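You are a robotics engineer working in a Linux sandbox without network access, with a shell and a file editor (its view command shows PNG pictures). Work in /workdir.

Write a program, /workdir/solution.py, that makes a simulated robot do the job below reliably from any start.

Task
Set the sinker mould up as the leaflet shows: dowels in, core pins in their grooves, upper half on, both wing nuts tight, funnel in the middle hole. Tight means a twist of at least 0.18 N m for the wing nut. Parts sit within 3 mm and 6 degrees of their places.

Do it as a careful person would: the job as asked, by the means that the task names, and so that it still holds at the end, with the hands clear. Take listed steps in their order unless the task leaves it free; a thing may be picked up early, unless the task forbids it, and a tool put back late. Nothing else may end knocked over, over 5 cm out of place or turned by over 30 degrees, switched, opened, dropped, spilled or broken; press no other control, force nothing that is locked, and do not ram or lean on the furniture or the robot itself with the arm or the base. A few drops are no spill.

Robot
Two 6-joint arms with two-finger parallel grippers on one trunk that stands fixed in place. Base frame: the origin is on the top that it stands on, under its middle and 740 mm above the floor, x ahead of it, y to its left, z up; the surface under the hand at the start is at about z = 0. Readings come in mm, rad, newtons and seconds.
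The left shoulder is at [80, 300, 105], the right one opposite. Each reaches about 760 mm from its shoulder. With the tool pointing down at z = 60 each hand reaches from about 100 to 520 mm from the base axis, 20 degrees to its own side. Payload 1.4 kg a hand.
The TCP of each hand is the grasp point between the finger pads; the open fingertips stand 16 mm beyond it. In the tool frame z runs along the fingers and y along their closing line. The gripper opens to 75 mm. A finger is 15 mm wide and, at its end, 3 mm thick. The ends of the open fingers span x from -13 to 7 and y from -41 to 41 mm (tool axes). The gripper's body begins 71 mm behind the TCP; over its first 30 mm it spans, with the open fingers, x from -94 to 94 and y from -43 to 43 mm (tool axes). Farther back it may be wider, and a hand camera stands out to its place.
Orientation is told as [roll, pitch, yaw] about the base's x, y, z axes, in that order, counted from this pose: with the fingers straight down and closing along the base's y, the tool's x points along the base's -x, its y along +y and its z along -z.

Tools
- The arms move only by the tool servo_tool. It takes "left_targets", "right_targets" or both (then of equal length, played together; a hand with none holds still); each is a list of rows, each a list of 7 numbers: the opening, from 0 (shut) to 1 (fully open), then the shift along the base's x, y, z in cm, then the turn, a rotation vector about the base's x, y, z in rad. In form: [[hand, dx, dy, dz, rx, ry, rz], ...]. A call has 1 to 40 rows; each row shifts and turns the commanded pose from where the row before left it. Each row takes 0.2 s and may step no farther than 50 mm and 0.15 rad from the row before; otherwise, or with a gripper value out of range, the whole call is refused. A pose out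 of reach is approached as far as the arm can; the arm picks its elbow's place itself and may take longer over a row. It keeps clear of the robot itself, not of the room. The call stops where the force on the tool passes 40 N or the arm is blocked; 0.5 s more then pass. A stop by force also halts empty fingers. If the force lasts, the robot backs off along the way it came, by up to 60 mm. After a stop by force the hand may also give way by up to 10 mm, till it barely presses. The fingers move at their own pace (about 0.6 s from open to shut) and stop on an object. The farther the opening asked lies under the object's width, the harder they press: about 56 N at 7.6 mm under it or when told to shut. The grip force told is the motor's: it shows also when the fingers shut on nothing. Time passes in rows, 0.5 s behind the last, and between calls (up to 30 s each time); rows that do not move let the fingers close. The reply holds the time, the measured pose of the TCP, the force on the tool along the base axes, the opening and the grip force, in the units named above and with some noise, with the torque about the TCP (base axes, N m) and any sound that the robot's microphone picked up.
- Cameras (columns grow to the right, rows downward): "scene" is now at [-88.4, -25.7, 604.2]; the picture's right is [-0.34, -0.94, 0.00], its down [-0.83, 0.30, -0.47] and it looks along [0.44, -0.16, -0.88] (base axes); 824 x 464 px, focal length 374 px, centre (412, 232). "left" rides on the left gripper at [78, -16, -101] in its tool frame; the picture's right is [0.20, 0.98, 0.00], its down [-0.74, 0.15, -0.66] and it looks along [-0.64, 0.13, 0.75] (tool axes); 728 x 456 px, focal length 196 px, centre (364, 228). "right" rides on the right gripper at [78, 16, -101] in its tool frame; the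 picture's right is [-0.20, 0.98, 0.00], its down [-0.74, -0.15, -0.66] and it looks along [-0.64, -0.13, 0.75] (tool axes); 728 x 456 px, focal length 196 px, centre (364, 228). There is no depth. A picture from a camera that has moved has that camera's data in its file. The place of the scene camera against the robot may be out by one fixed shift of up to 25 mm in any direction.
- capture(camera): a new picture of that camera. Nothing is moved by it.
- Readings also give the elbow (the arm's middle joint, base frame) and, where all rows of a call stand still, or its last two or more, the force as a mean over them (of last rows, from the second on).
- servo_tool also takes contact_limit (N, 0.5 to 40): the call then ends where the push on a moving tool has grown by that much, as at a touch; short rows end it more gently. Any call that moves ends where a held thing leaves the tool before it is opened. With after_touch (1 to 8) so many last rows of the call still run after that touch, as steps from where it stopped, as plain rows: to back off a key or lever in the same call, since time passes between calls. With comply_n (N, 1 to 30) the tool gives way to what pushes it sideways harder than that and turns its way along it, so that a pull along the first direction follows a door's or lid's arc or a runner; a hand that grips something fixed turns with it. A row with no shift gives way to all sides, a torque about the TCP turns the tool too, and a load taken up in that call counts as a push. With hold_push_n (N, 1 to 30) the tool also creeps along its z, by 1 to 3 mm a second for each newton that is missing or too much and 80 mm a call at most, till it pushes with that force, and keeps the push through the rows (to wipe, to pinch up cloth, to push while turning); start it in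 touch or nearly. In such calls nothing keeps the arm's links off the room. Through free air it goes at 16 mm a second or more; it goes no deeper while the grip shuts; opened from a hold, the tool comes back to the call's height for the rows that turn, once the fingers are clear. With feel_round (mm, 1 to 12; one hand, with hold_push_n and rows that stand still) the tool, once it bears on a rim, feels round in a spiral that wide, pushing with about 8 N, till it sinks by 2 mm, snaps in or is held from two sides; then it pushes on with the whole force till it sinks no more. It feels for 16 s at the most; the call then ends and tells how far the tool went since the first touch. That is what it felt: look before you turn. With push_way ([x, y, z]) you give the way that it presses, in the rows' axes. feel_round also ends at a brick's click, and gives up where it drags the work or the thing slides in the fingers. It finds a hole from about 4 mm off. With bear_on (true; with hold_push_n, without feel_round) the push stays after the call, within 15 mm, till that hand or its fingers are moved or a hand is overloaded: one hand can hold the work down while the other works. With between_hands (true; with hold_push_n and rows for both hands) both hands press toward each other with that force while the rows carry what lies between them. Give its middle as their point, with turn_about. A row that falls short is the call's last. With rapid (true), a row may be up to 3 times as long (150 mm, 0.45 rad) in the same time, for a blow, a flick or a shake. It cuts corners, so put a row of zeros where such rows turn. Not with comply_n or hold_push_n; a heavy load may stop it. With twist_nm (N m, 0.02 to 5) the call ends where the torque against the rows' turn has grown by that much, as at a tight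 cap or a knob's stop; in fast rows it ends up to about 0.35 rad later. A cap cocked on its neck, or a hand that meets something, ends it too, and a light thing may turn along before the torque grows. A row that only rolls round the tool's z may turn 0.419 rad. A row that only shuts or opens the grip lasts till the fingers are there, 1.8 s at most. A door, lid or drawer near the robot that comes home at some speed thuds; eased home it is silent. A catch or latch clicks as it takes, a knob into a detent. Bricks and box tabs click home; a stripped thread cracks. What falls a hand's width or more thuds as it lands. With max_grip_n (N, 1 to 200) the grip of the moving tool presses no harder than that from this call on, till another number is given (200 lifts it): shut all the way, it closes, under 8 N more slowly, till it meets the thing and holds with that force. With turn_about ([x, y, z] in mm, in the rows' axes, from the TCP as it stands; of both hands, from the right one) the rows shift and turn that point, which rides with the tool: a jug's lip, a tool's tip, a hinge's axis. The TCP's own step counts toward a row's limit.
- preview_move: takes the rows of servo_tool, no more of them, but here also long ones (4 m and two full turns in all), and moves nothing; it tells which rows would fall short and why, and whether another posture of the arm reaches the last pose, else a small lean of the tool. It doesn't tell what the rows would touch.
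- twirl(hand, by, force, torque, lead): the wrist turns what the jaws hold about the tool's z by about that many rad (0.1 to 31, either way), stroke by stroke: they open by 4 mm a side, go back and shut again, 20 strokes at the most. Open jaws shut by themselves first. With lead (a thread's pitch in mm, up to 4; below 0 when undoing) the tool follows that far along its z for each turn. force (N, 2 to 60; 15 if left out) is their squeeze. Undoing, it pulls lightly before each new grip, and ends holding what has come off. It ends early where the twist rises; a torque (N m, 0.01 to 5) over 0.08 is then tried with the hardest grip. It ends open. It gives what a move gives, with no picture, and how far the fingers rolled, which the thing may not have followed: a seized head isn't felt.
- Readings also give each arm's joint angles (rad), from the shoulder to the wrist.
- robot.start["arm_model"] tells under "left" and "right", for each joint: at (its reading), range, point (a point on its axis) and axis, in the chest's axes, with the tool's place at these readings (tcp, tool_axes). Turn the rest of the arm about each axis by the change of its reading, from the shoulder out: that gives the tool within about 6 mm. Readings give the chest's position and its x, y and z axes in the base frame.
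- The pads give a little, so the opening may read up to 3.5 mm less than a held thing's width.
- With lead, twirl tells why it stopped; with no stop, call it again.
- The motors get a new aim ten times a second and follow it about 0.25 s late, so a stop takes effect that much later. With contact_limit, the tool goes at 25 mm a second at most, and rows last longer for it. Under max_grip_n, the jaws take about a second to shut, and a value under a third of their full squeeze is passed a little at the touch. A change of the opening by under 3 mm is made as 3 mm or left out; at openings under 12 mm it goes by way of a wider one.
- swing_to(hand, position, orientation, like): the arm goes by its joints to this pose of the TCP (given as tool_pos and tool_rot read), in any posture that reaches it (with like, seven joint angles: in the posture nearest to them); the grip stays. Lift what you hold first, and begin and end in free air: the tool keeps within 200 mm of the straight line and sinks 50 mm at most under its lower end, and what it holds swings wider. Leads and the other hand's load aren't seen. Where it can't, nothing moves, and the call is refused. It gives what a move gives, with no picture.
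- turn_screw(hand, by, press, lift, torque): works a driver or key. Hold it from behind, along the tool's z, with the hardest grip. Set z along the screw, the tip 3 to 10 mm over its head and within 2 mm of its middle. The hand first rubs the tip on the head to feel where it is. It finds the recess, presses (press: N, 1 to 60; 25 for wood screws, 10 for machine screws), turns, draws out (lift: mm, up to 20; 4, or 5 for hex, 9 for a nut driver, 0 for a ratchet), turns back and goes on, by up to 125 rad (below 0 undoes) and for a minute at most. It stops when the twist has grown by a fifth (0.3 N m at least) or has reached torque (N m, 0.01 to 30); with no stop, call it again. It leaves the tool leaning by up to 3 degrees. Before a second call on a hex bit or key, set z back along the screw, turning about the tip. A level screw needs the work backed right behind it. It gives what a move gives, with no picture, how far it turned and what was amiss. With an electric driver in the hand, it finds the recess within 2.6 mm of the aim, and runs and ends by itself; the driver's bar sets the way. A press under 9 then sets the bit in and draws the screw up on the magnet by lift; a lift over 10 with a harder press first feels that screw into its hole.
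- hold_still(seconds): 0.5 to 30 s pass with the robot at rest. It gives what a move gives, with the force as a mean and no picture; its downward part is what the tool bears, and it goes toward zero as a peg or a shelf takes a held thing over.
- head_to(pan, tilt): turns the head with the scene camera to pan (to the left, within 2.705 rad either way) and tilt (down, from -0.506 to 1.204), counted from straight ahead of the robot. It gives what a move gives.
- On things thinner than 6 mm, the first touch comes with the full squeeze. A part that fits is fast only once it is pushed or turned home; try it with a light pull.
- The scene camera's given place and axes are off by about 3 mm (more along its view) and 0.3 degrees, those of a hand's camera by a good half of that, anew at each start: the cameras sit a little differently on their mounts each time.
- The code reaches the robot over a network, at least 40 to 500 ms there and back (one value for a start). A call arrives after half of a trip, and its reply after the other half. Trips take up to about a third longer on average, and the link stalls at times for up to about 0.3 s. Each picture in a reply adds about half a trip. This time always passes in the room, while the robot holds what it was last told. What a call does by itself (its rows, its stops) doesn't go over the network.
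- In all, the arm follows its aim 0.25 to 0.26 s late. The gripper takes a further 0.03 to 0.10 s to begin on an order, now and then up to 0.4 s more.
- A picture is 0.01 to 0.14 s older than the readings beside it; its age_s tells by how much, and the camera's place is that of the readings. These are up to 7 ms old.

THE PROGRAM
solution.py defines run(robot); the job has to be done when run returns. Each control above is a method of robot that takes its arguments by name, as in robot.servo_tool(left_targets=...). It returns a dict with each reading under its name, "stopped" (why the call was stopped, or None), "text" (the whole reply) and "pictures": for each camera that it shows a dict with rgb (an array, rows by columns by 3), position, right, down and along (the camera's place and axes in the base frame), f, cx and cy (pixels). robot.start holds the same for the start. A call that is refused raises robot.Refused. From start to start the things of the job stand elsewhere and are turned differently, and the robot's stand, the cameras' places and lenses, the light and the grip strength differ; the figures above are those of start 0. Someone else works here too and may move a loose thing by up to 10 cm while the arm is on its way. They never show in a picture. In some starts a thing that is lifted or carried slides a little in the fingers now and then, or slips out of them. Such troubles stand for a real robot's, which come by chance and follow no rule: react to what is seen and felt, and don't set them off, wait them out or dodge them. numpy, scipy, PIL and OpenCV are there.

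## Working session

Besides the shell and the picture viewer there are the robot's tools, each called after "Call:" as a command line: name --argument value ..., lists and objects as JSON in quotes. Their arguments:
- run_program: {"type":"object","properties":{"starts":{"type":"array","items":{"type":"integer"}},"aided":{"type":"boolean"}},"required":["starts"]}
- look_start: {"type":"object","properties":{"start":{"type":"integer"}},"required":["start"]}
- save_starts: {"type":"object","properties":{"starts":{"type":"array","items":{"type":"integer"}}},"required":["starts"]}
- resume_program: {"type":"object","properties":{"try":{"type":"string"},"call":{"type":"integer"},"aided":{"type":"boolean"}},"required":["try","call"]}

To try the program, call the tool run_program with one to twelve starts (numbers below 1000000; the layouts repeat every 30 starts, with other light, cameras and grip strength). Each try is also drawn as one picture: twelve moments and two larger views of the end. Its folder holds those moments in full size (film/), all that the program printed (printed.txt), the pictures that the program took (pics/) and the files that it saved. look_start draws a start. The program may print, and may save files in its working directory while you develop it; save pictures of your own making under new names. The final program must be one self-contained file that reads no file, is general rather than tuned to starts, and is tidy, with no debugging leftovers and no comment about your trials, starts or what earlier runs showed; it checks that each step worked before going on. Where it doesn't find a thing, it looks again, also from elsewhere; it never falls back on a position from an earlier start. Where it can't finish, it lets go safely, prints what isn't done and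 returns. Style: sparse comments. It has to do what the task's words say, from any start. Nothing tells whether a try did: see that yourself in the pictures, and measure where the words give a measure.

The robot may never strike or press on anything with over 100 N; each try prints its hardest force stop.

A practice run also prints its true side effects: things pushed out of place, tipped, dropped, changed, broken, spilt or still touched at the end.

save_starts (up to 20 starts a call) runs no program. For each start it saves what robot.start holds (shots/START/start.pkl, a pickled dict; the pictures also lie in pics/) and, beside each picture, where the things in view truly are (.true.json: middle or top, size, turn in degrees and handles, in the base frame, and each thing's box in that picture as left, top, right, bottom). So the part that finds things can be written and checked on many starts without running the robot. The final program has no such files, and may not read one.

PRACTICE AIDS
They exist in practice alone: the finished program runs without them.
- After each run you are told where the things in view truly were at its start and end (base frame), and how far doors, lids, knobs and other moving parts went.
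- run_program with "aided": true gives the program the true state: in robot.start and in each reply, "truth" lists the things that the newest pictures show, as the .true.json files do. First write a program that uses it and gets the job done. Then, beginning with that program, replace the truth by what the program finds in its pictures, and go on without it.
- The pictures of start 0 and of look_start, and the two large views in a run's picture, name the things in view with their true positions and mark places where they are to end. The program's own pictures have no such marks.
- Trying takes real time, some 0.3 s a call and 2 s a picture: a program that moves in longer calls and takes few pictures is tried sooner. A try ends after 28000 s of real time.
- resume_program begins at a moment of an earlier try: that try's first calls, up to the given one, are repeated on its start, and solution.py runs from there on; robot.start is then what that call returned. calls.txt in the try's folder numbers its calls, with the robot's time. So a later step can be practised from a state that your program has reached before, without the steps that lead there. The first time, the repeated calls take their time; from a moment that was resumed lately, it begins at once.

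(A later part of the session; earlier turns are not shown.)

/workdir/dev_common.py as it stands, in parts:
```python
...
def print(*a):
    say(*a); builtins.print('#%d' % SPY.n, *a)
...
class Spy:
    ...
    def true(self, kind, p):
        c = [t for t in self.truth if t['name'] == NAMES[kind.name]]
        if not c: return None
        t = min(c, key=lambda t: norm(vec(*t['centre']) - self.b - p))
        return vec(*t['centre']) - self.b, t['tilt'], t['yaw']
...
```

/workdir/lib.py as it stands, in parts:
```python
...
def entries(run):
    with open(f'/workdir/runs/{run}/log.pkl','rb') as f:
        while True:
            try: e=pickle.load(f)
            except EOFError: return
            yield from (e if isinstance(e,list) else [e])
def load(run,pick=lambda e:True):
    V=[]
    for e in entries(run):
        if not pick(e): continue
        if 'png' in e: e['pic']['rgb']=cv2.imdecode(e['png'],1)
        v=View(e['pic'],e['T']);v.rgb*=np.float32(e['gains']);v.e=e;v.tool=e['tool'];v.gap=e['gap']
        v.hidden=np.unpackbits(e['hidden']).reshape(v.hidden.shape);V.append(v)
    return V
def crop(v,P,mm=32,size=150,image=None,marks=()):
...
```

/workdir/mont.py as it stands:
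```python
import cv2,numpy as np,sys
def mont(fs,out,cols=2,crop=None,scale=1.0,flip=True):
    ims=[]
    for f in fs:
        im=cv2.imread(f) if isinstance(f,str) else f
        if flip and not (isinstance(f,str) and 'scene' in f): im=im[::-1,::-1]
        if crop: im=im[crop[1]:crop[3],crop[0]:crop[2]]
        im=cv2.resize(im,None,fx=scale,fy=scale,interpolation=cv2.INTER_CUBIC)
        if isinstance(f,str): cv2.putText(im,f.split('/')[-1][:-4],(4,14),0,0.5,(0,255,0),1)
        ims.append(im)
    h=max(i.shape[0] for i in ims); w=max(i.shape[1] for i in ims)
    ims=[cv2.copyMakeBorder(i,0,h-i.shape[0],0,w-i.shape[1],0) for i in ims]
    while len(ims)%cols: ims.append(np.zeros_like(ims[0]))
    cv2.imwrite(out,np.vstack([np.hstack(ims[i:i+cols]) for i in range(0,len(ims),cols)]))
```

View /workdir/runs/033_start76/film.png

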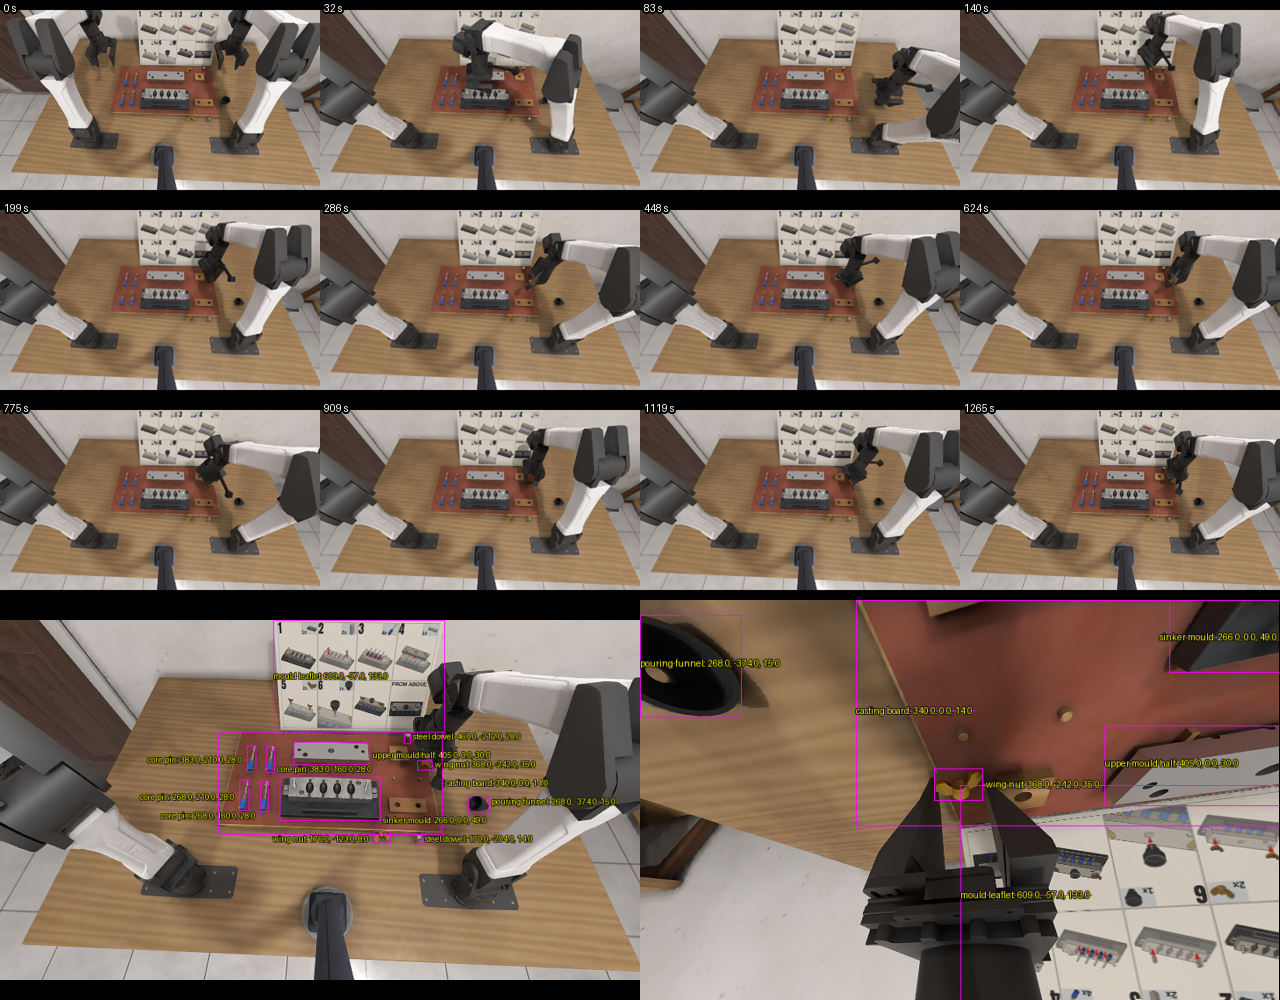

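```bash
cd /workdir; cat lib.py | head -50; python3 - <<'EOF'
import pickle
L=[]
with open('runs/033_start76/log.pkl','rb') as f:
    while True:
        try: L.append(pickle.load(f))
        except EOFError: break
last=None
import numpy as np
for e in L:
    for t in e['truth']:
        if t['name']=='pouring funnel':
            k=(tuple(np.round(t['centre'])),t['tilt'])
            if k!=last: print(e['n'],e['tag'],k)
            last=k
EOF
```

```text
import glob,pickle
for f in sorted(glob.glob('/workdir/src/[a-y]_*.py')): exec(compile(open(f).read(),f,'exec'))
np.set_printoptions(precision=2,suppress=True,linewidth=170)
DEG=vec(1,1,1,57.3,57.3,57.3)
from mont import mont
def views(run,tag=None):
    out=[]
    for e in pickle.load(open(f'/workdir/runs/{run}/log.pkl','rb')):
        if tag is not None and not e['tag'].startswith(tag): continue
        v=View(e["pic"],e["T"]);v.rgb*=np.float32(e.get("gains",1));v.e=e;v.tool=e['tool'];v.gap=e['gap']
        if e['tool'] is not None: v.hide_hand(e['tool'],e['gap'])
        out.append(v)
    return out
def ortho(v,T,half,res=.1,grid=5,gamma=.8):
    a,b=np.meshgrid(np.arange(-half[0],half[0],res),np.arange(half[1],-half[1],-res))
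    im=sample(v.e['pic']['rgb'].astype('f4'),v.project(apply(T,np.stack([a,b,a*0],-1))))
    im=(255*np.clip(im[:,:,::-1]/255,0,1)**gamma).astype(np.uint8).copy()
    for t in np.arange(-200,200,grid):
        for u in np.arange(-200,200,grid): cv2.circle(im,(int((t+half[0])/res),int((half[1]-u)/res)),1 if t and u else 2,(0,255,0),-1)
    return im
def zoom(v,P,r=40,k=5,marks=(),gamma=.8):
    c=np.round(v.project(vec(*P))).astype(int)
    M=np.array([[k,0,(r-c[0])*k+(k-1)/2],[0,k,(r-c[1])*k+(k-1)/2]],float)
    im=cv2.warpAffine((255*(v.e['pic']['rgb'][:,:,::-1]/255.)**gamma).astype(np.uint8),M,(2*r*k,2*r*k),flags=cv2.INTER_CUBIC)
    for i,m in enumerate(marks):
        for u in v.project(m): cv2.circle(im,tuple(np.clip(np.round((M@[*u,1])*16),-1e6,1e6).astype(int)),14,[(0,255,0),(255,0,255),(255,255,0)][i%3],-1,cv2.LINE_AA,4)
    return im[::-1,::-1].copy() if v.tool is not None else im
def entries(run):
    with open(f'/workdir/runs/{run}/log.pkl','rb') as f:
        while True:
            try: e=pickle.load(f)
            except EOFError: return
            yield from (e if isinstance(e,list) else [e])
def load(run,pick=lambda e:True):
    V=[]
    for e in entries(run):
        if not pick(e): continue
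        if 'png' in e: e['pic']['rgb']=cv2.imdecode(e['png'],1)
        v=View(e['pic'],e['T']);v.rgb*=np.float32(e['gains']);v.e=e;v.tool=e['tool'];v.gap=e['gap']
        v.hidden=np.unpackbits(e['hidden']).reshape(v.hidden.shape);V.append(v)
    return V
def crop(v,P,mm=32,size=150,image=None,marks=()):
    c=v.project(vec(*P)); d=apply(inv(v.T),vec(*P))[2]; k=size/(2*mm*v.f/d)
    M=np.array([[k,0,size/2-c[0]*k],[0,k,size/2-c[1]*k]])
    im=cv2.warpAffine(np.clip(v.rgb[:,:,::-1]*1.2 if image is None else image,0,255).astype('u1'),M,(size,size),flags=cv2.INTER_CUBIC)
    if im.ndim==2: im=cv2.cvtColor(im,cv2.COLOR_GRAY2BGR)
    for i,m in enumerate(marks):
        for u in v.project(m): cv2.circle(im,tuple(np.clip(np.round((M@[*u,1])*16),-1e6,1e6).astype(int)),8,[(0,255,0),(255,0,255),(255,255,0)][i%3],-1,cv2.LINE_AA,4)
    return im[::-1,::-1].copy() if v.tool is not None else im
2 scene ((np.float64(-72.0), np.float64(-295.0), np.float64(19.0)), 0)
33 right ((np.float64(-72.0), np.float64(-374.0), np.float64(15.0)), 66)
```

```bash
cd /workdir; head -18 runs/033_start76/notes.txt | cut -c1-200; head -45 runs/033_start76/calls.txt | cut -c1-200; python3 - <<'EOF'
from lib import *
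for e in entries('033_start76'):
    if e['n']>40: break
    f=[(np.round(t['centre']),t['tilt']) for t in e['truth'] if t['name']=='pouring funnel']
    print(e['n'],e['tag'],None if e['tool'] is None else e['tool'][:3,3].round(),f)
EOF
```

```text
#33 examine funnel 0.10 [ -72.4 -295.5   14.2] t65 | err [-0.4 78.5 -0.8] t66
#35 examine funnel 0.09 [ -83.7 -289.4   14.2] t65 | err [-11.7  84.6  -0.8] t66
#44 JUMP right [ 0. -0. -0. -0.  0.  0.] (20, 20) 2.0
#44 examine funnel 0.86 [ -71.8 -374.8   14.2] t65 | err [ 0.2 -0.8 -0.8] t66
#46 JUMP right [ 0.5  0.4  0.8  0.2 -0.2 -0. ] (25, 26) 2.0
#46 examine funnel 0.80 [ -71.7 -374.5   14.4] t65 | err [ 0.3 -0.5 -0.6] t66
#48 examine wing nut 0.88 [ 124.3 -129.    21.8] t90 | err [ 0.3  0.  -0.2] t90
#50 examine wing nut 0.87 [ 124.  -129.2   21.8] t91 | err [-0.  -0.2 -0.2] t90
#52 examine wing nut 0.85 [-163.8 -123.3    7.8] t90 | err [ 0.2 -0.3 -0.2] t90
#54 examine wing nut 0.84 [-163.3 -123.1    7.8] t90 | err [ 0.7 -0.1 -0.2] t90
#56 examine dowel 0.77 [-170.  -203.9   14. ] t0 | err [ 0.   0.1 -0. ] t0
#58 examine dowel 0.61 [-169.8 -204.    14. ] t0 | err [ 0.2 -0.  -0. ] t0
#60 examine dowel 0.72 [-169.9 -204.2   14. ] t0 | err [ 0.1 -0.2 -0. ] t0
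#62 examine dowel 0.62 [ 127.9 -211.1   28. ] t0 | err [ 0.9  0.9 -0. ] t0
#64 examine dowel 0.68 [ 127.8 -211.9   26.7] t0 | err [ 0.8  0.1 -1.3] t0
#66 examine wing nut 0.88 [ 124.7 -129.1   21.8] t90 | err [ 0.7 -0.1 -0.2] t90
#68 examine wing nut 0.85 [ 124.2 -129.3   21.9] t90 | err [ 0.2 -0.3 -0.1] t90
PLAN TEST 7.0 right 39 120,-132,31 y43 p14 r0 -> 25,-237,31 y-30 p14 r0 0.6 1.5 25
1 0.1 s capture
2 2.0 s capture
3 2.7 s capture
4 2.9 s capture
5 3.1 s capture
6 3.2 s capture
7 6.4 s servo_tool
8 8.7 s servo_tool
9 8.8 s capture
10 11.7 s servo_tool
11 11.8 s capture
12 16.0 s servo_tool
13 16.1 s capture
14 17.9 s servo_tool
15 18.0 s capture
16 19.8 s servo_tool
17 19.9 s capture
18 25.1 s servo_tool
19 29.3 s servo_tool
20 29.4 s capture
21 32.0 s servo_tool
22 32.1 s capture
23 36.4 s servo_tool
24 36.5 s capture
25 38.1 s servo_tool
26 38.2 s capture
27 40.2 s servo_tool
28 40.3 s capture
29 42.5 s servo_tool
30 42.6 s capture
31 42.8 s capture
32 49.7 s servo_tool
33 49.8 s capture
34 54.6 s servo_tool
35 54.7 s capture
36 60.5 s servo_tool
37 60.6 s capture
38 64.2 s servo_tool
39 64.3 s capture
40 67.7 s servo_tool
41 67.8 s capture
42 68.0 s capture
43 75.1 s servo_tool
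44 75.2 s capture
45 83.1 s servo_tool
2 scene None [(array([ -72., -295.,   19.]), 0)]
9 left [ -7.  85. 124.] [(array([ -72., -295.,   19.]), 0)]
11 left [-59.  54. 133.] [(array([ -72., -295.,   19.]), 0)]
13 left [-18. 170. 127.] [(array([ -72., -295.,   19.]), 0)]
15 left [101. 134. 138.] [(array([ -72., -295.,   19.]), 0)]
17 left [  6.  60. 116.] [(array([ -72., -295.,   19.]), 0)]
20 right [  -3. -118.  125.] [(array([ -72., -295.,   19.]), 0)]
22 right [-56. -18. 125.] [(array([ -72., -295.,   19.]), 0)]
24 right [ -17. -175.  122.] [(array([ -72., -295.,   19.]), 0)]
26 right [ -79. -230.  126.] [(array([ -72., -295.,   19.]), 0)]
28 right [  76. -272.  125.] [(array([ -72., -295.,   19.]), 0)]
30 right [ 123. -105.  135.] [(array([ -72., -295.,   19.]), 0)]
31 scene None [(array([ -72., -295.,   19.]), 0)]
33 right [ -88. -295.   64.] [(array([ -72., -374.,   15.]), 66)]
35 right [ -64. -308.   64.] [(array([ -72., -374.,   15.]), 66)]
37 right [  36. -235.  123.] [(array([ -72., -374.,   15.]), 66)]
39 right [  36. -166.  125.] [(array([ -72., -374.,   15.]), 66)]
```

```bash
cd /workdir; cat src/a_kin.py src/f_hand.py src/g_bench.py
```

```text
"""Sets up the sinker mould: dowels, core pins, upper half, wing nuts, funnel."""
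import copy

import cv2
import numpy as np
from scipy.spatial import ConvexHull
from scipy.spatial.transform import Rotation

X, Y, Z = np.eye(3)
DOWN = np.diag([-1.0, 1.0, -1.0])
JOINTS = [0, 1, 3, 4, 5, 6]


class Trouble(Exception):
    pass


class NoWay(Trouble):
    pass


# ---------------------------------------------------------------- poses (single or stacked 4 x 4, in mm)

def vec(*a):
    return np.array(a, float)


def norm(v):
    return np.linalg.norm(v, axis=-1)


def unit(v):
    return np.asarray(v, float) / (norm(v)[..., None] + 1e-12)


def rot(w):
    w = np.asarray(w, float)
    if w.ndim == 1:
        return cv2.Rodrigues(w)[0]
    return Rotation.from_rotvec(w.reshape(-1, 3)).as_matrix().reshape(w.shape + (3,))


def about(axis, angle):
    return rot(np.multiply.outer(angle, axis))


def rotvec(R):
    return Rotation.from_matrix(R[..., :3, :3]).as_rotvec()


def pose(R=np.eye(3), p=(0, 0, 0)):
    T = np.zeros(np.broadcast_shapes(np.shape(R)[:-2], np.shape(p)[:-1]) + (4, 4))
    T[..., :3, :3], T[..., :3, 3], T[..., 3, 3] = R, p, 1
    return T


def inv(T):
    R = np.swapaxes(T[..., :3, :3], -1, -2)
    return pose(R, -(R @ T[..., :3, 3:])[..., 0])


def apply(T, P):
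    P = np.asarray(P, float)
    shift = T[..., :3, 3] if P.ndim == 1 else T[..., None, :3, 3]
    return P @ np.swapaxes(T[..., :3, :3], -1, -2) + shift


def shifted(T, d):
    return pose(T[..., :3, :3], T[..., :3, 3] + d)


def nudged(T, e):
    """T shifted by e[:3] and turned about its own origin by e[3:], both in the outer axes."""
    return pose(rot(e[..., 3:6]) @ T[..., :3, :3], T[..., :3, 3] + e[..., :3])


def gap_to(A, B):
    """The nudge that takes pose A to pose B."""
    return np.concatenate([B[..., :3, 3] - A[..., :3, 3], rotvec(B @ inv(A))], -1)


def swing(a, b):
    """The shortest turn that takes direction a to direction b."""
    return rot(unit(np.cross(a, b)) * np.arccos(np.clip(a @ b, -1, 1)))


def wrap(a, period=2 * np.pi):
    return (a + period / 2) % period - period / 2


def circle(n):
    return np.arange(n) * 2 * np.pi / n


def grid(*axes):
    return np.stack(np.meshgrid(*axes, indexing='ij'), -1).reshape(-1, len(axes)).astype(float)


def hand_pose(p, yaw=0.0, pitch=0.0):
    """Fingers down, then pitched about the closing line and turned about the vertical."""
    return pose(about(Z, yaw) @ about(Y, pitch) @ DOWN, p)


class Chain:
    """Kinematics of one arm: base turn, three parallel joints, wrist bend, wrist roll."""

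    def __init__(self, model, chest):
        self.at = np.array(model['at'])[JOINTS]
        self.lo, self.hi = np.array(model['range'])[JOINTS].T
        self.point = apply(chest, np.array(model['point'])[JOINTS])
        self.axis = unit(np.array(model['axis'])[JOINTS]) @ chest[:3, :3].T
        self.tool = chest @ pose(Rotation.from_matrix(np.array(model['tool_axes']).T).as_matrix(), model['tcp'])
        straight = vec(0, 0, np.pi / 2, 0, np.pi / 2, 0)
        links = self.links(straight)
        self.point = np.array([apply(L, p) for L, p in zip(links, self.point)])
        self.axis = np.array([L[:3, :3] @ a for L, a in zip(links, self.axis)])
        self.tool, self.at = links[-1] @ self.tool, straight
        self.wrist = vec(self.point[4, 0], self.point[0, 1], self.point[5, 2])
        self.wrist_in_tool = apply(inv(self.tool), self.wrist)

    def links(self, q):
        T, out = np.eye(4), []
        for k, (a, p) in enumerate(zip(self.axis, self.point)):
            R = about(a, q[..., k] - self.at[k])
            T = T @ pose(R, p - R @ p)
            out.append(T)
        return out

    def fk(self, q):
        return self.links(q)[-1] @ self.tool

    def jacobian(self, q):
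        links = self.links(q)
        tcp = (links[-1] @ self.tool)[:3, 3]
        axes = np.array([L[:3, :3] @ a for L, a in zip(links, self.axis)])
        points = np.array([apply(L, p) for L, p in zip(links, self.point)])
        return np.vstack([np.cross(axes, tcp - points).T, axes.T])

    def ik(self, T):
        """Elbow-up joint angles for a tool pose; beyond the arm's length the elbow comes out straight."""
        w = apply(T, self.wrist_in_tool) - self.point[0]
        turn = np.arctan2(w[..., 1], w[..., 0])
        R = about(Z, -turn) @ T[..., :3, :3]
        pitch = wrap(np.arctan2(-R[..., 2, 2], R[..., 0, 2]))
        bend = np.arcsin(np.clip(R[..., 1, 2], -1, 1))
        rest = np.swapaxes(about(Y, pitch) @ about(Z, bend) @ self.tool[:3, :3], -1, -2) @ R
        roll = np.arctan2(rest[..., 1, 0], rest[..., 0, 0])
        w = np.stack([norm(w[..., :2]), 0 * turn, w[..., 2]], -1) + self.point[0]
        d = w - about(Y, pitch) @ (self.wrist - self.point[3]) - self.point[1]
        upper, fore = self.point[2] - self.point[1], self.point[3] - self.point[2]
        a, b, c = (norm(v[..., ::2]) for v in (upper, fore, d))
        elbow = np.arccos(np.clip((c * c - a * a - b * b) / (2 * a * b), -1, 1))
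        lean = np.arctan2(d[..., 0], d[..., 2]) - np.arctan2(b * np.sin(elbow), a + b * np.cos(elbow))
        q2 = lean - np.arctan2(upper[0], upper[2])
        q3 = lean + elbow - np.arctan2(fore[0], fore[2]) - q2
        return self.at + np.stack([turn * self.axis[0, 2], q2, q3, pitch - q2 - q3, bend * self.axis[4, 2],
                                   roll * np.sign(self.axis[5] @ self.tool[:3, 2])], -1)

    def margin(self, q):
        """How far (rad) the tightest joint is from its end; below 0 out of reach."""
        return np.minimum(np.minimum(q - self.lo, self.hi - q).min(-1), q[..., 2] - 0.55)


# ---------------------------------------------------------------- the arms

class Hand:
    """One arm. Poses are true poses in the board's frame; the hand camera keeps the readings honest."""

    SIGMA = np.r_[15, 15, 5, 0.02, 0.02, 0.03, [0.04] * 6, [0.005] * 6, 0.003, 0.003, 0.015, 0.03]

    def __init__(self, robot, side, base):
        self.robot, self.side, self.base = robot, side, base
        start = robot.start
        chest = pose(Rotation.from_matrix(np.array(start['chest axes']).T).as_matrix(), start['chest position'])
        self.chain = Chain(start['arm_model'][side], chest)
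        self.take(start)
        self.opening, self.gains, self.parked = 1.0, np.ones(3), False
        self.told_mount = inv(self.read) @ camera_pose(start['pictures'][side])
        self.mount = self.told_mount
        self.errors, self.sightings = np.zeros(22), []
        self.fix, self.fix_q = np.zeros(6), self.q
        self.frame = base

    def take(self, reply):
        self.reply = reply
        R = Rotation.from_euler('xyz', reply[self.side + '_tool_rot']).as_matrix() @ DOWN
        self.read = pose(R, reply[self.side + '_tool_pos'])
        self.q = self.chain.ik(self.read)
        self.gap = reply[self.side + '_finger_gap']
        self.force = np.array(reply.get(self.side + '_mean force', reply[self.side + '_contact_force']))
        self.torque = np.array(reply[self.side + '_torque'])

    # ---- from readings to the true pose

    def error_terms(self, q):
        """How each joint's error depends on the unknowns: offset, scale and sag."""
        upper, fore, tip = q[1], q[1] + q[2] - 0.24, q[1] + q[2] + q[3] - np.pi / 2
        hand = np.cos(tip) * np.sin(q[4])
        sag = np.zeros((6, 4))
        sag[1:5] = np.diag([5 * np.sin(upper) + 4 * np.sin(fore), 4 * np.sin(fore), hand + 0.5 * np.sin(tip),
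                            np.sin(tip) * np.cos(q[4])])
        return np.c_[np.eye(6), np.diag(q - (0.5, 0.4, 1.5, 1.2, 1.57, 0)), sag]

    def model(self, q):
        return self.frame @ self.chain.fk(q + self.error_terms(q) @ self.errors[6:])

    def local_fix(self, q):
        return self.fix * np.exp(-np.sum((q - self.fix_q) ** 2) / 0.5)

    def pose_at(self, q):
        return nudged(self.model(q), self.local_fix(q))

    @property
    def T(self):
        return self.pose_at(self.q)

    def solve(self, T):
        """Joint readings that put the tool truly at T."""
        q = self.rough(T)
        for _ in range(3):
            q = self.chain.ik(inv(self.frame) @ nudged(T, -self.local_fix(q))) - self.error_terms(q) @ self.errors[6:]
        return q

    def rough(self, T):
        """The same to a few millimetres, for many poses at once."""
        return self.chain.ik(inv(self.frame) @ T) - self.errors[6:12]

    def rough_pose(self, q):
        return self.frame @ self.chain.fk(q + self.errors[6:12])

    def margin(self, T):
        return self.chain.margin(self.rough(T))

    def learn(self, q, T, info, loaded):
        """Take in a sighting of the true tool pose, known with the given information. Gives its doubt in mm."""
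        spread = np.linalg.inv(info + np.diag([1e-3] * 3 + [10] * 3))
        loose = np.diag([0.5] * 3 + [0.0025] * 3) ** 2
        if not loaded:
            self.sightings = self.sightings[-45:] + [(q, T, np.linalg.inv(spread + loose))]
            for _ in range(3):
                H, g = np.diag(self.SIGMA ** -2.0), -self.errors / self.SIGMA ** 2
                for qk, Tk, W in self.sightings:
                    terms, M = self.error_terms(qk), self.model(qk)
                    arm = np.kron(np.eye(2), self.frame[:3, :3]) @ self.chain.jacobian(qk + terms @ self.errors[6:])
                    foot = np.eye(6)
                    foot[:3, 3:] = np.cross(np.eye(3), M[:3, 3] - self.foot()).T
                    J, r = np.c_[foot, arm @ terms], gap_to(M, Tk)
                    W = W / (1 + r @ W @ r / 30) if len(self.sightings) > 4 else W
                    H, g = H + J.T @ W @ J, g + J.T @ W @ r
                self.errors = self.errors + np.linalg.solve(H, g)
                self.frame = nudged(pose(p=self.foot()), self.errors[:6]) @ pose(p=-self.foot()) @ self.base
        loose = loose * (50 if loaded else 4)
        self.fix, self.fix_q = loose @ np.linalg.solve(loose + spread, gap_to(self.model(q), T)), q
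        return np.sqrt(np.trace(spread[:3, :3]))

    def foot(self):
        return apply(self.base, self.chain.point[0])

    def outline(self):
        """Convex pieces that enclose the arm, for leaving it out of the head's pictures."""
        links = self.chain.links(self.q)
        joints = [apply(self.base @ L, p) for L, p in zip(links, [*self.chain.point[:4], self.chain.wrist])]
        joints = [joints[0] * (1, 1, 0), *joints[1:], apply(self.T, (-44, 0, -100))]
        ball = lathe((38, -38), (54, 0), (38, 38), n=10)
        cloud = apply(self.T, hand_cloud(self.gap))
        return [np.vstack([a + ball, b + ball]) for a, b in zip(joints, joints[1:])] + [cloud]

    def find_mount(self, pictures):
        """Place the camera on the hand by the outline of the open fingers."""
        found = []
        for picture, gap in pictures:
            view = View(picture, self.told_mount)
            good, seen, _ = register(view, finger_edges(gap), (), (2.5, 0.002), (8, 5, 3, 2, 1.5))
            if good > 0.6 * seen:
                found.append(gap_to(self.told_mount, view.T))
        if found:
            self.mount = nudged(self.told_mount, np.median(found, axis=0))

    def look(self, marks, cover=(), loaded=False):
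        """Take a picture and place it against the board's edges; cover lists what the hand carries."""
        edges, boxes, mat = marks
        view = View(self.robot.capture(camera=self.side)['pictures'][self.side], self.T @ self.mount)
        view.hide_hand(self.T, self.gap)
        bare, guess = view.hidden.copy(), view.T
        for piece in cover:
            view.fill(view.hidden, apply(self.T, piece))
        view.hidden = cv2.dilate(view.hidden, np.ones((3, 3), np.uint8))
        edges = edges[unit(guess[:3, 3] - edges.point)[:, 2] > 0.22]
        good, seen, H = register(view, edges, boxes, (4, 0.02), (6, 4, 2.5, 1.5))
        if len(self.sightings) < 3 or (seen > 100 and good < 0.5 * seen):
            first, view.T = (view.T, good, seen, H), guess
            good, seen, H = search(view, edges, boxes, *((18, 0.05) if not self.sightings else (5, 0.025)))
            if good <= first[1] * (1.15 if self.sightings else 1):
                view.T, good, seen, H = first
        view.fit = good, seen
        T, view.doubt = view.T @ inv(self.mount), 2.0
        jump = norm(gap_to(self.T, T)[:3]) * (len(self.sightings) > 3)
        if good >= 25 and good >= seen * np.interp(jump, (1.5, 5), (0.5, 0.8)):
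            lever = np.eye(6)
            lever[:3, 3:] = np.cross(np.eye(3), view.T[:3, 3] - T[:3, 3]).T
            view.doubt = min(self.learn(self.q, T, lever.T @ H @ lever, loaded), 2.0)
        view.T, view.tool = self.T @ self.mount, self.T
        view.jump = gap_to(guess @ inv(self.mount), self.T)
        self.gains = view.balance(mat[~blocked(view.T[:3, 3], mat, boxes)], self.gains)
        view.hidden = bare
        return view

    # ---- moving

    def send(self, steps, **options):
        rows = [[float(x) for x in (self.opening, *(e[:3] / 10), *e[3:])] for e in steps]
        for k in range(0, len(rows), 40):
            try:
                self.take(self.robot.servo_tool(**{self.side + '_targets': rows[k:k + 40]}, **options))
            except self.robot.Refused as refusal:
                raise Trouble('a move was refused: %s' % refusal)
            if self.reply['stopped']:
                return False
        return True

    def follow(self, path, pace=30.0, turn=0.13, rest=0, **options):
        """Move through joint readings, by straight lines in joint space."""
        steps, last = [], self.chain.fk(self.q)
        for a, b in zip([self.q] + path[:-1], path):
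            n = 1
            while True:
                poses = np.array([last, *self.chain.fk(np.linspace(a, b, n + 1)[1:])])
                leg = gap_to(poses[:-1], poses[1:])
                excess = max(norm(leg[:, :3]).max() / pace, norm(leg[:, 3:]).max() / turn)
                if excess <= 1:
                    break
                n = max(n + 1, int(n * excess))
            steps, last = steps + list(leg), poses[-1]
        return self.send(steps + [np.zeros(6)] * rest, **options)

    def through(self, poses, **options):
        path = [self.solve(T) for T in poses]
        if self.chain.margin(np.array(path)).min() < -0.1:
            raise NoWay('a move leaves the reach of the %s arm' % self.side)
        return self.follow(path, 45.0, 0.148, **options)

    def straight(self, T, pace=12.0, **options):
        e = gap_to(self.T, T)
        n = int(max(norm(e[:3]) / pace, norm(e[3:]) / 0.1)) + 1
        return self.through([nudged(self.T, e * (i + 1) / n) for i in range(n)], **options)

    def glide(self, T, way, run=9.0, across=0.8, rounds=2):
        """Come to T along a way in short steps, which keeps the slack in the joints on one side."""
        for _ in range(rounds):
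            self.straight(shifted(T, -run * way))
            for left in (0.6 * run, 0.3 * run, 0):
                e = gap_to(self.T, shifted(T, -left * way))
                self.straight(nudged(self.T, 0.75 * e + 0.25 * np.r_[e[:3] @ way * way, 0, 0, 0]))
            miss = T[:3, 3] - self.T[:3, 3]
            if norm(miss - miss @ way * way) < across:
                break

    def sink(self, depth, **options):
        """Go straight down, without correcting anything."""
        n = int(abs(depth) / 3) + 1
        return self.send([np.r_[-depth / n * self.frame[2, :3], 0, 0, 0]] * n + [np.zeros(6)] * 2, **options)

    def withdraw(self, distance):
        """Back away along the fingers, as far as the arm can."""
        for way in (distance, distance / 2):
            if self.margin(self.T @ pose(p=-way * Z)) > -0.05:
                return self.straight(self.T @ pose(p=-way * Z))
        return False

    def grip(self, gap, force=None):
        self.opening = float(np.clip(gap / 75, 0, 1))
        self.send([np.zeros(6)] * 2, **({'max_grip_n': force} if force else {}))


# ---------------------------------------------------------------- the bench: what stands where, and moving about it

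CLEARANCE = 14


class Bench:
    def __init__(self, robot):
        self.robot, self.parts, self.leaflet = robot, [], None
        self.fixed_edges, self.fixed_boxes = board_edges(), [solid for solid, _ in fixtures()]
        self.gains, self.clearance = np.ones(3), CLEARANCE
        self.base = self.find_board()
        self.hands = [Hand(robot, side, self.base) for side in ('right', 'left')]

    # ---- the board and the leaflet, from the head

    def find_board(self):
        """The robot's base frame as seen from the board."""
        for aim in (None, (0, 1.0), (-0.4, 0.9), (0.4, 0.9)):
            if aim:
                self.robot.head_to(pan=aim[0], tilt=aim[1])
            picture = self.robot.capture(camera='scene')['pictures']['scene']
            view = View(picture, camera_pose(picture))
            cells = grid(np.arange(-100, 800, 4), np.arange(-700, 700, 4), [BOARD_TOP])
            colour = sample(view.rgb, view.project(cells).reshape(225, -1, 2)) + 1
            r, g, b = np.moveaxis(colour, -1, 0)
            red = (r * b > 1.12 * g * g) & (r > 1.4 * g) & view.shows(cells).reshape(225, -1)
            _, labels, stats, _ = cv2.connectedComponentsWithStats(cv2.morphologyEx(
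                red.astype(np.uint8), cv2.MORPH_OPEN, np.ones((3, 3), np.uint8)))
            if len(stats) < 2:
                continue
            patch = cells[labels.ravel() == 1 + stats[1:, cv2.CC_STAT_AREA].argmax(), :2]
            centre, _, angle = cv2.minAreaRect(patch.astype(np.float32))
            guess = inv(pose(about(Z, wrap(np.radians(angle), np.pi / 2)), (*centre, 0)))
            view.T = guess @ view.T
            good, seen, _ = search(view, self.fixed_edges + mould_edges(), self.fixed_boxes, 15, 0.015, 0.96)
            if good > max(300, 0.6 * seen):
                found = view.T @ inv(camera_pose(picture))
                yaw = np.arctan2(found[1, 0], found[0, 0])
                middle = apply(inv(found), (0, 0, 0))
                self.head_fix = found
                return inv(pose(about(Z, -yaw), (middle[0], middle[1], 0)))
        raise Trouble('the casting board is not in sight')

    def overview(self):
        picture = self.robot.capture(camera='scene')['pictures']['scene']
        view = View(picture, self.head_fix @ camera_pose(picture))
        for hand in self.hands:
            for piece in hand.outline():
                view.fill(view.hidden, piece)
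        edges, boxes, mat = self.marks()
        register(view, edges, boxes, (3, 0.005), (3, 2, 1.5))
        self.gains = view.balance(mat[~blocked(view.T[:3, 3], mat, boxes)], self.gains)
        return view

    def find_leaflet(self, view):
        """Fit the sheet's lower edge and corners: pale inside, table outside."""
        r, g, b = np.moveaxis(view.rgb, -1, 0)
        pale = ((b > 0.72 * r) & (g > 110)).astype(np.float32)
        across = np.linspace(-200, 200, 15)
        inside = [(3, y, 5) for y in across] + [(0.72 * z, s * 205, z) for s in (1, -1) for z in (8, 20, 32, 44)]
        outside = [(-6, y, 0) for y in across] + [(0.72 * z, s * 217, z) for s in (1, -1) for z in (8, 20, 32, 44)]
        tries = grid(np.arange(150, 330, 3), np.arange(-250, 251, 5), degrees(-10, 10, 1))
        T, score = pose(about(Z, tries[:, 2]), tries * (1, 1, 0)), 0
        for points, sign in ((inside, 1), (outside, -1)):
            for point in points:
                u, v = np.clip(view.project(apply(T, point)), 0, view.size - 1).astype(int).T
                score = score + sign * pale[v, u] / len(points)
        best = tries[score > score.max() - 0.02].mean(0)
        self.leaflet = pose(about(Z, best[2]), best * (1, 1, 0)) if score.max() > 0.4 else None

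    # ---- the model of the bench

    def every(self, kind):
        return [part for part in self.parts if part.kind is kind and part.refusals < 3]

    def boxes(self, without=()):
        boxes = list(self.fixed_boxes)
        for part in self.parts:
            if part not in without and part.T is not None:
                low, high = part.kind.points.min(0), part.kind.points.max(0)
                boxes.append(box(*np.c_[low, high].ravel(), part.T))
        return boxes

    def marks(self):
        """The edges that place a picture, the boxes that may hide them, and spots of bare mat."""
        edges, boxes = self.fixed_edges + mould_edges(), self.boxes()
        for part in self.every(UPPER):
            if part.done or not part.handled:
                edges += upper_edges().moved(part.T if part.done else UPPER_REST)
        return edges, boxes, grid(np.arange(-135, 136, 10), np.arange(-250, 251, 10), [BOARD_TOP])

    def solids(self, without=()):
        """Everything known as convex pieces: its points, its colour and, if it can hide a part, its box."""
        solids = [(corners(solid), *(('grey', None) if sort == 'stud' else (sort, solid))) for solid, sort in fixtures()]
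        solids += [(lathe((2.5, STUD_TOP - 1), (2.5, STUD_TOP)) + (x, y, 0), 'brass', None) for x, y in STUDS]
        for part in self.parts:
            if part not in without and part.T is not None:
                for k, piece in enumerate(part.kind.pieces):
                    colour = ('blue', 'brass', 'grey')[k] if part.kind is PIN else part.kind.colour
                    solids.append((apply(part.T, piece), colour, box(*np.c_[piece.min(0), piece.max(0)].ravel(), part.T)))
        for hand in self.hands:
            foot = hand.foot() * (1, 1, 0)
            solids += [(foot + lathe((70, 0), (70, 150)), 'dark', None),
                       (foot + grid((-58, 58), (-118, 118), (0, 12)), 'dark', None)]
        return solids + [(apply(self.base, lathe((r, 0), (r, z))), 'dark', None) for r, z in ((65, 60), (45, 400))]

    def relief(self, without=()):
        return Relief([points for points, _, _ in self.solids(without)], self.leaflet)

    def backdrop(self, without=()):
        sheet = [(0.73 * z + x, y, z) for x in (-3, 60) for y in (-215, 215) for z in (0, 255)]
        faces = [(apply(part.T, grid((-26, 26), (-70, 70), [9])), 'bright', None) for part in self.every(UPPER) if part.done]
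        return ([] if self.leaflet is None else [(apply(self.leaflet, sheet), 'grey', None)]) + self.solids(without) + faces

    # ---- free moves

    def route(self, hand, goal, relief, cloud, clearance):
        """Joint readings that lead to the goal with room to spare, or None."""
        start = hand.q
        ends = hand.rough_pose(np.array([start, goal]))
        radii = (2, 7, 16)
        end_room = relief.headroom(ends, cloud, radii)[:, None] - 1.5

        def free(path):
            q = np.vstack([np.linspace(a, b, int(np.abs(b - a).max() / 0.02) + 2)
                           for a, b in zip([start] + path, path)])
            T = hand.rough_pose(q)
            away = norm(T[:, None, :3, 3] - ends[:, :3, 3]) + 100 * norm(T[:, None, :3, 0] - ends[:, :3, 0])
            need = np.where(away < 4 * vec(*radii)[:, None, None], end_room + 0.1 * away,
                            np.maximum(end_room + 0.3 * away, 3))
            return np.all(relief.headroom(T, cloud, radii) > np.minimum(need.min(-1), clearance))

        def raised(q, T, height):
            for lean in (0, 0.15, 0.3, 0.5, 0.8):
                inward = unit((hand.foot() - T[:3, 3]) * (1, 1, 0))
                over = hand.rough(nudged(T, np.r_[height * Z, lean * np.cross(Z, inward)]))
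                if hand.chain.margin(over) > 0.03 and np.abs(over - q).max() < 1.3:
                    return over
            return q - (0, height / 350, 0, 0, 0, 0)

        if free([goal]):
            return [goal]
        for top in (60, 90, 115, 140, 170, 210):
            path = [raised(q, T, top - T[2, 3]) for q, T in zip((start, goal), ends) if T[2, 3] < top] + [goal]
            if free(path):
                return path
        chance = np.random.default_rng(0)
        for k in range(400):
            top, aside = chance.uniform(40, 200), chance.normal(0, 25 * (k % 2), (2, 3)) * (1, 1, 0)
            a, b = (raised(q, T, max(top - T[2, 3], 0)) for q, T in zip((start, goal), shifted(ends, aside)))
            between = a + (b - a) * chance.uniform(0, 1, 6) + chance.normal((0, -0.3, 0, 0, 0, 0), 0.25)
            if hand.chain.margin(between) > 0.05 and free([a, between, b, goal]):
                return [a, between, b, goal]
        return None

    def travel(self, hand, T, without=(), load=()):
        """Take the hand to T through free air, after putting the other one out of the way."""
        other = self.hands[hand is self.hands[0]]
        if not other.parked:
            self.park(other)
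        self.move(hand, hand.solve(T), without, load)
        hand.parked = False

    def move(self, hand, goal, without=(), load=()):
        cloud = np.vstack([hand_cloud(max(hand.gap, 75 * hand.opening)), *load])
        for clearance in (self.clearance, 8):
            path = self.route(hand, goal, self.relief(without), cloud, clearance)
            if path:
                break
        else:
            raise NoWay('no free way for the %s hand' % hand.side)
        if not hand.follow(path):
            raise Trouble('the %s hand was stopped: %s' % (hand.side, hand.reply['stopped']))

    def park(self, hand):
        foot = hand.chain.point[0]
        side = np.sign(foot[1])
        spot = foot * (1, 1, 0) + about(Z, side * 1.0) @ (280, 0, 160)
        self.move(hand, hand.chain.ik(hand_pose(spot, side * 1.0, -0.3)))
        hand.parked = True

    def viewpoint(self, hand, point, distance, heading=None, earlier=()):
        """A free tool pose with the point in plain view, or None. Without a heading: aslant, unlike earlier views."""
        tries = grid(circle(24), degrees(-45, 15, 15), (-15, 15, 50), (distance, distance + 20, distance + 45))
        T = hand_pose(point, tries[:, 0], tries[:, 1]) @ pose(p=-np.c_[tries[:, 2], 0 * tries[:, 0], tries[:, 3]])
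        q, eye = hand.rough(T), apply(T, hand.mount[:3, 3])
        cost = abs(tries[:, 1]) + (tries[:, 3] - distance) / 60
        if heading is None:
            way = unit(eye - point)
            cost += 0.2 * np.abs(q - hand.q).max(1) + 3 * abs(np.arcsin(way[:, 2]) - 1.03)
            for view in earlier:
                cost += 3 * ramp(np.arccos(np.minimum(way @ unit(view.T[:3, 3] - point), 1)), 0.95, 0)
        else:
            cost += abs(tries[:, 1]) + abs(wrap(tries[:, 0] - heading)) - tries[:, 2] / 100
        others = [solid for solid in self.boxes() if np.any(abs(apply(inv(solid[0]), point)) > solid[1])]
        cost += 3 * blocked(point + 3 * Z, eye, others)
        ok = (hand.chain.margin(q) > 0.08) & (self.relief().headroom(T, hand_cloud(75), [16])[0] > self.clearance - 2)
        return T[np.where(ok, cost, np.inf).argmin()] if ok.any() else None

    def look(self, hand, cover=(), loaded=False):
        return hand.look(self.marks(), cover, loaded)
```

```bash
cd /workdir; python3 - <<'EOF'
from lib import *
import json,glob
for n in range(30):
    f=glob.glob(f'shots/{n}/pics/*scene*.true.json') or glob.glob(f'shots/{n}/*scene*.true.json')
    d=json.load(open(f[0]))
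    d=d if isinstance(d,list) else d.get('things',d)
    print(n,[(t['centre'],t.get('tilt')) for t in d if 'funnel' in t['name']])
V=load('033_start76',lambda e:e['n'] in (2,24,26,28,31,33,35,44))
ims=[crop(v,(-72,-325,15),90,300) for v in V]
cv2.imwrite('o.png',np.vstack([np.hstack(ims[:4]),np.hstack(ims[4:8])]))
EOF
```

```text
0 [([306.0, -172.0, 33.0], 0)]
1 [([271.0, -214.0, 33.0], 0)]
2 [([301.0, -241.0, 33.0], 0)]
3 [([484.0, 14.0, 33.0], 0)]
4 [([281.0, -290.0, 19.0], 0)]
5 [([388.0, -246.0, 33.0], 0)]
6 [([296.0, -251.0, 33.0], 0)]
7 [([279.0, -316.0, 19.0], 0)]
8 [([450.0, -214.0, 33.0], 3)]
9 [([474.0, 38.0, 33.0], 0)]
10 [([206.0, -283.0, 19.0], 0)]
11 [([433.0, -141.0, 33.0], 0)]
12 [([437.0, 40.0, 33.0], 0)]
13 [([397.0, -139.0, 33.0], 0)]
14 [([355.0, -302.0, 19.0], 0)]
15 [([311.0, -293.0, 19.0], 0)]
16 [([268.0, -295.0, 19.0], 0)]
17 [([266.0, -249.0, 14.0], 65)]
18 [([433.0, -213.0, 33.0], 0)]
19 [([359.0, -176.0, 33.0], 0)]
20 [([450.0, -47.0, 33.0], 0)]
21 [([486.0, -226.0, 33.0], 0)]
22 [([488.0, -128.0, 33.0], 0)]
23 [([168.0, -198.0, 19.0], 0)]
24 [([343.0, -217.0, 33.0], 0)]
25 [([170.0, -197.0, 19.0], 0)]
26 [([201.0, -81.0, 33.0], 0)]
27 [([469.0, -208.0, 33.0], 0)]
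28 [([457.0, -286.0, 14.0], 67)]
29 [([349.0, -187.0, 33.0], 0)]
```

View /workdir/o.png

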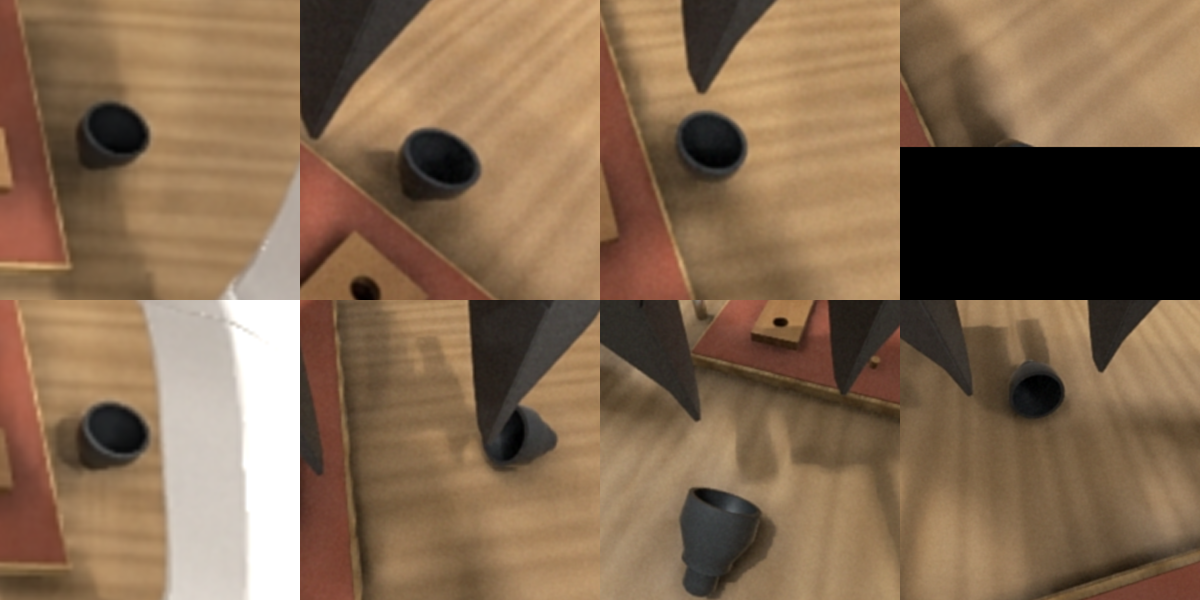

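```bash
cd /workdir; python3 - <<'EOF'
from lib import *
import glob,os
for run in sorted(os.listdir('runs')):
    if not os.path.exists(f'runs/{run}/log.pkl') or run<'025': continue
    last={}
    out=[]
    try:
        for e in entries(run):
            if e['n']>90: break
            for t in e['truth']:
                if t['name'] in('pouring funnel',):
                    k=(tuple(np.round(t['centre']).astype(int).tolist()),t['tilt'])
                    if t['name'] in last and np.abs(np.subtract(k[0],last[t['name']][0])).max()>2: out.append((e['n'],last[t['name']],k))
                    last[t['name']]=k
    except Exception as ex: print(run,ex)
    if out: print(run,out)
EOF
grep -h "funnel" runs/031_start46/notes.txt | head; grep -n "^32 " -A1 runs/033_start76/calls.txt; cat runs/033_start76/printed.txt | head
```

```text
030_start35 [(33, ((48, -246, 33), 0), ((30, -185, 29), 66))]
033_start76 [(33, ((-72, -295, 19), 0), ((-72, -374, 15), 66))]
#33 examine funnel 0.87 [ -72.  -295.3   19. ] t0 | err [ 0.  -0.3  0. ] t0
#35 examine funnel 0.84 [ -72.2 -295.2   19.2] t0 | err [-0.2 -0.2  0.2] t0
PLAN funnel 5.7 right 37.5 -72,-295,39 y52 p7 r0 -> -60,0,96 y59 p7 r0 True
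#1070 refresh funnel 0.81 [ -72.2 -295.5   19.6] t1 | err [-0.2 -0.5  0.6] t0
#1080 lifted funnel 0.00 [ -72.8 -295.1   36. ] t2 | err [ 0.2 -0.1  1. ] t0 [ 1.78  0.   19.35]
SABOTAGE drop funnel [ -67. -294.   80.]
#1087 examine funnel 0.77 [-107.9 -288.7   14.2] t65 | err [ 0.1 -0.7  0.2] t66
#1089 examine funnel 0.79 [-108.1 -288.2   14.1] t65 | err [-0.1 -0.2  0.1] t66
PLAN funnel 13.3 right 37.5 -117,-286,25 y-29 p-24 r13 -> 60,-132,39 y90 p0 r0 False
#1091 refresh funnel 0.78 [-108.2 -288.3   13.8] t66 | err [-0.2 -0.3 -0.2] t66
32:32 49.7 s servo_tool
33-33 49.8 s capture
#901 cap
```

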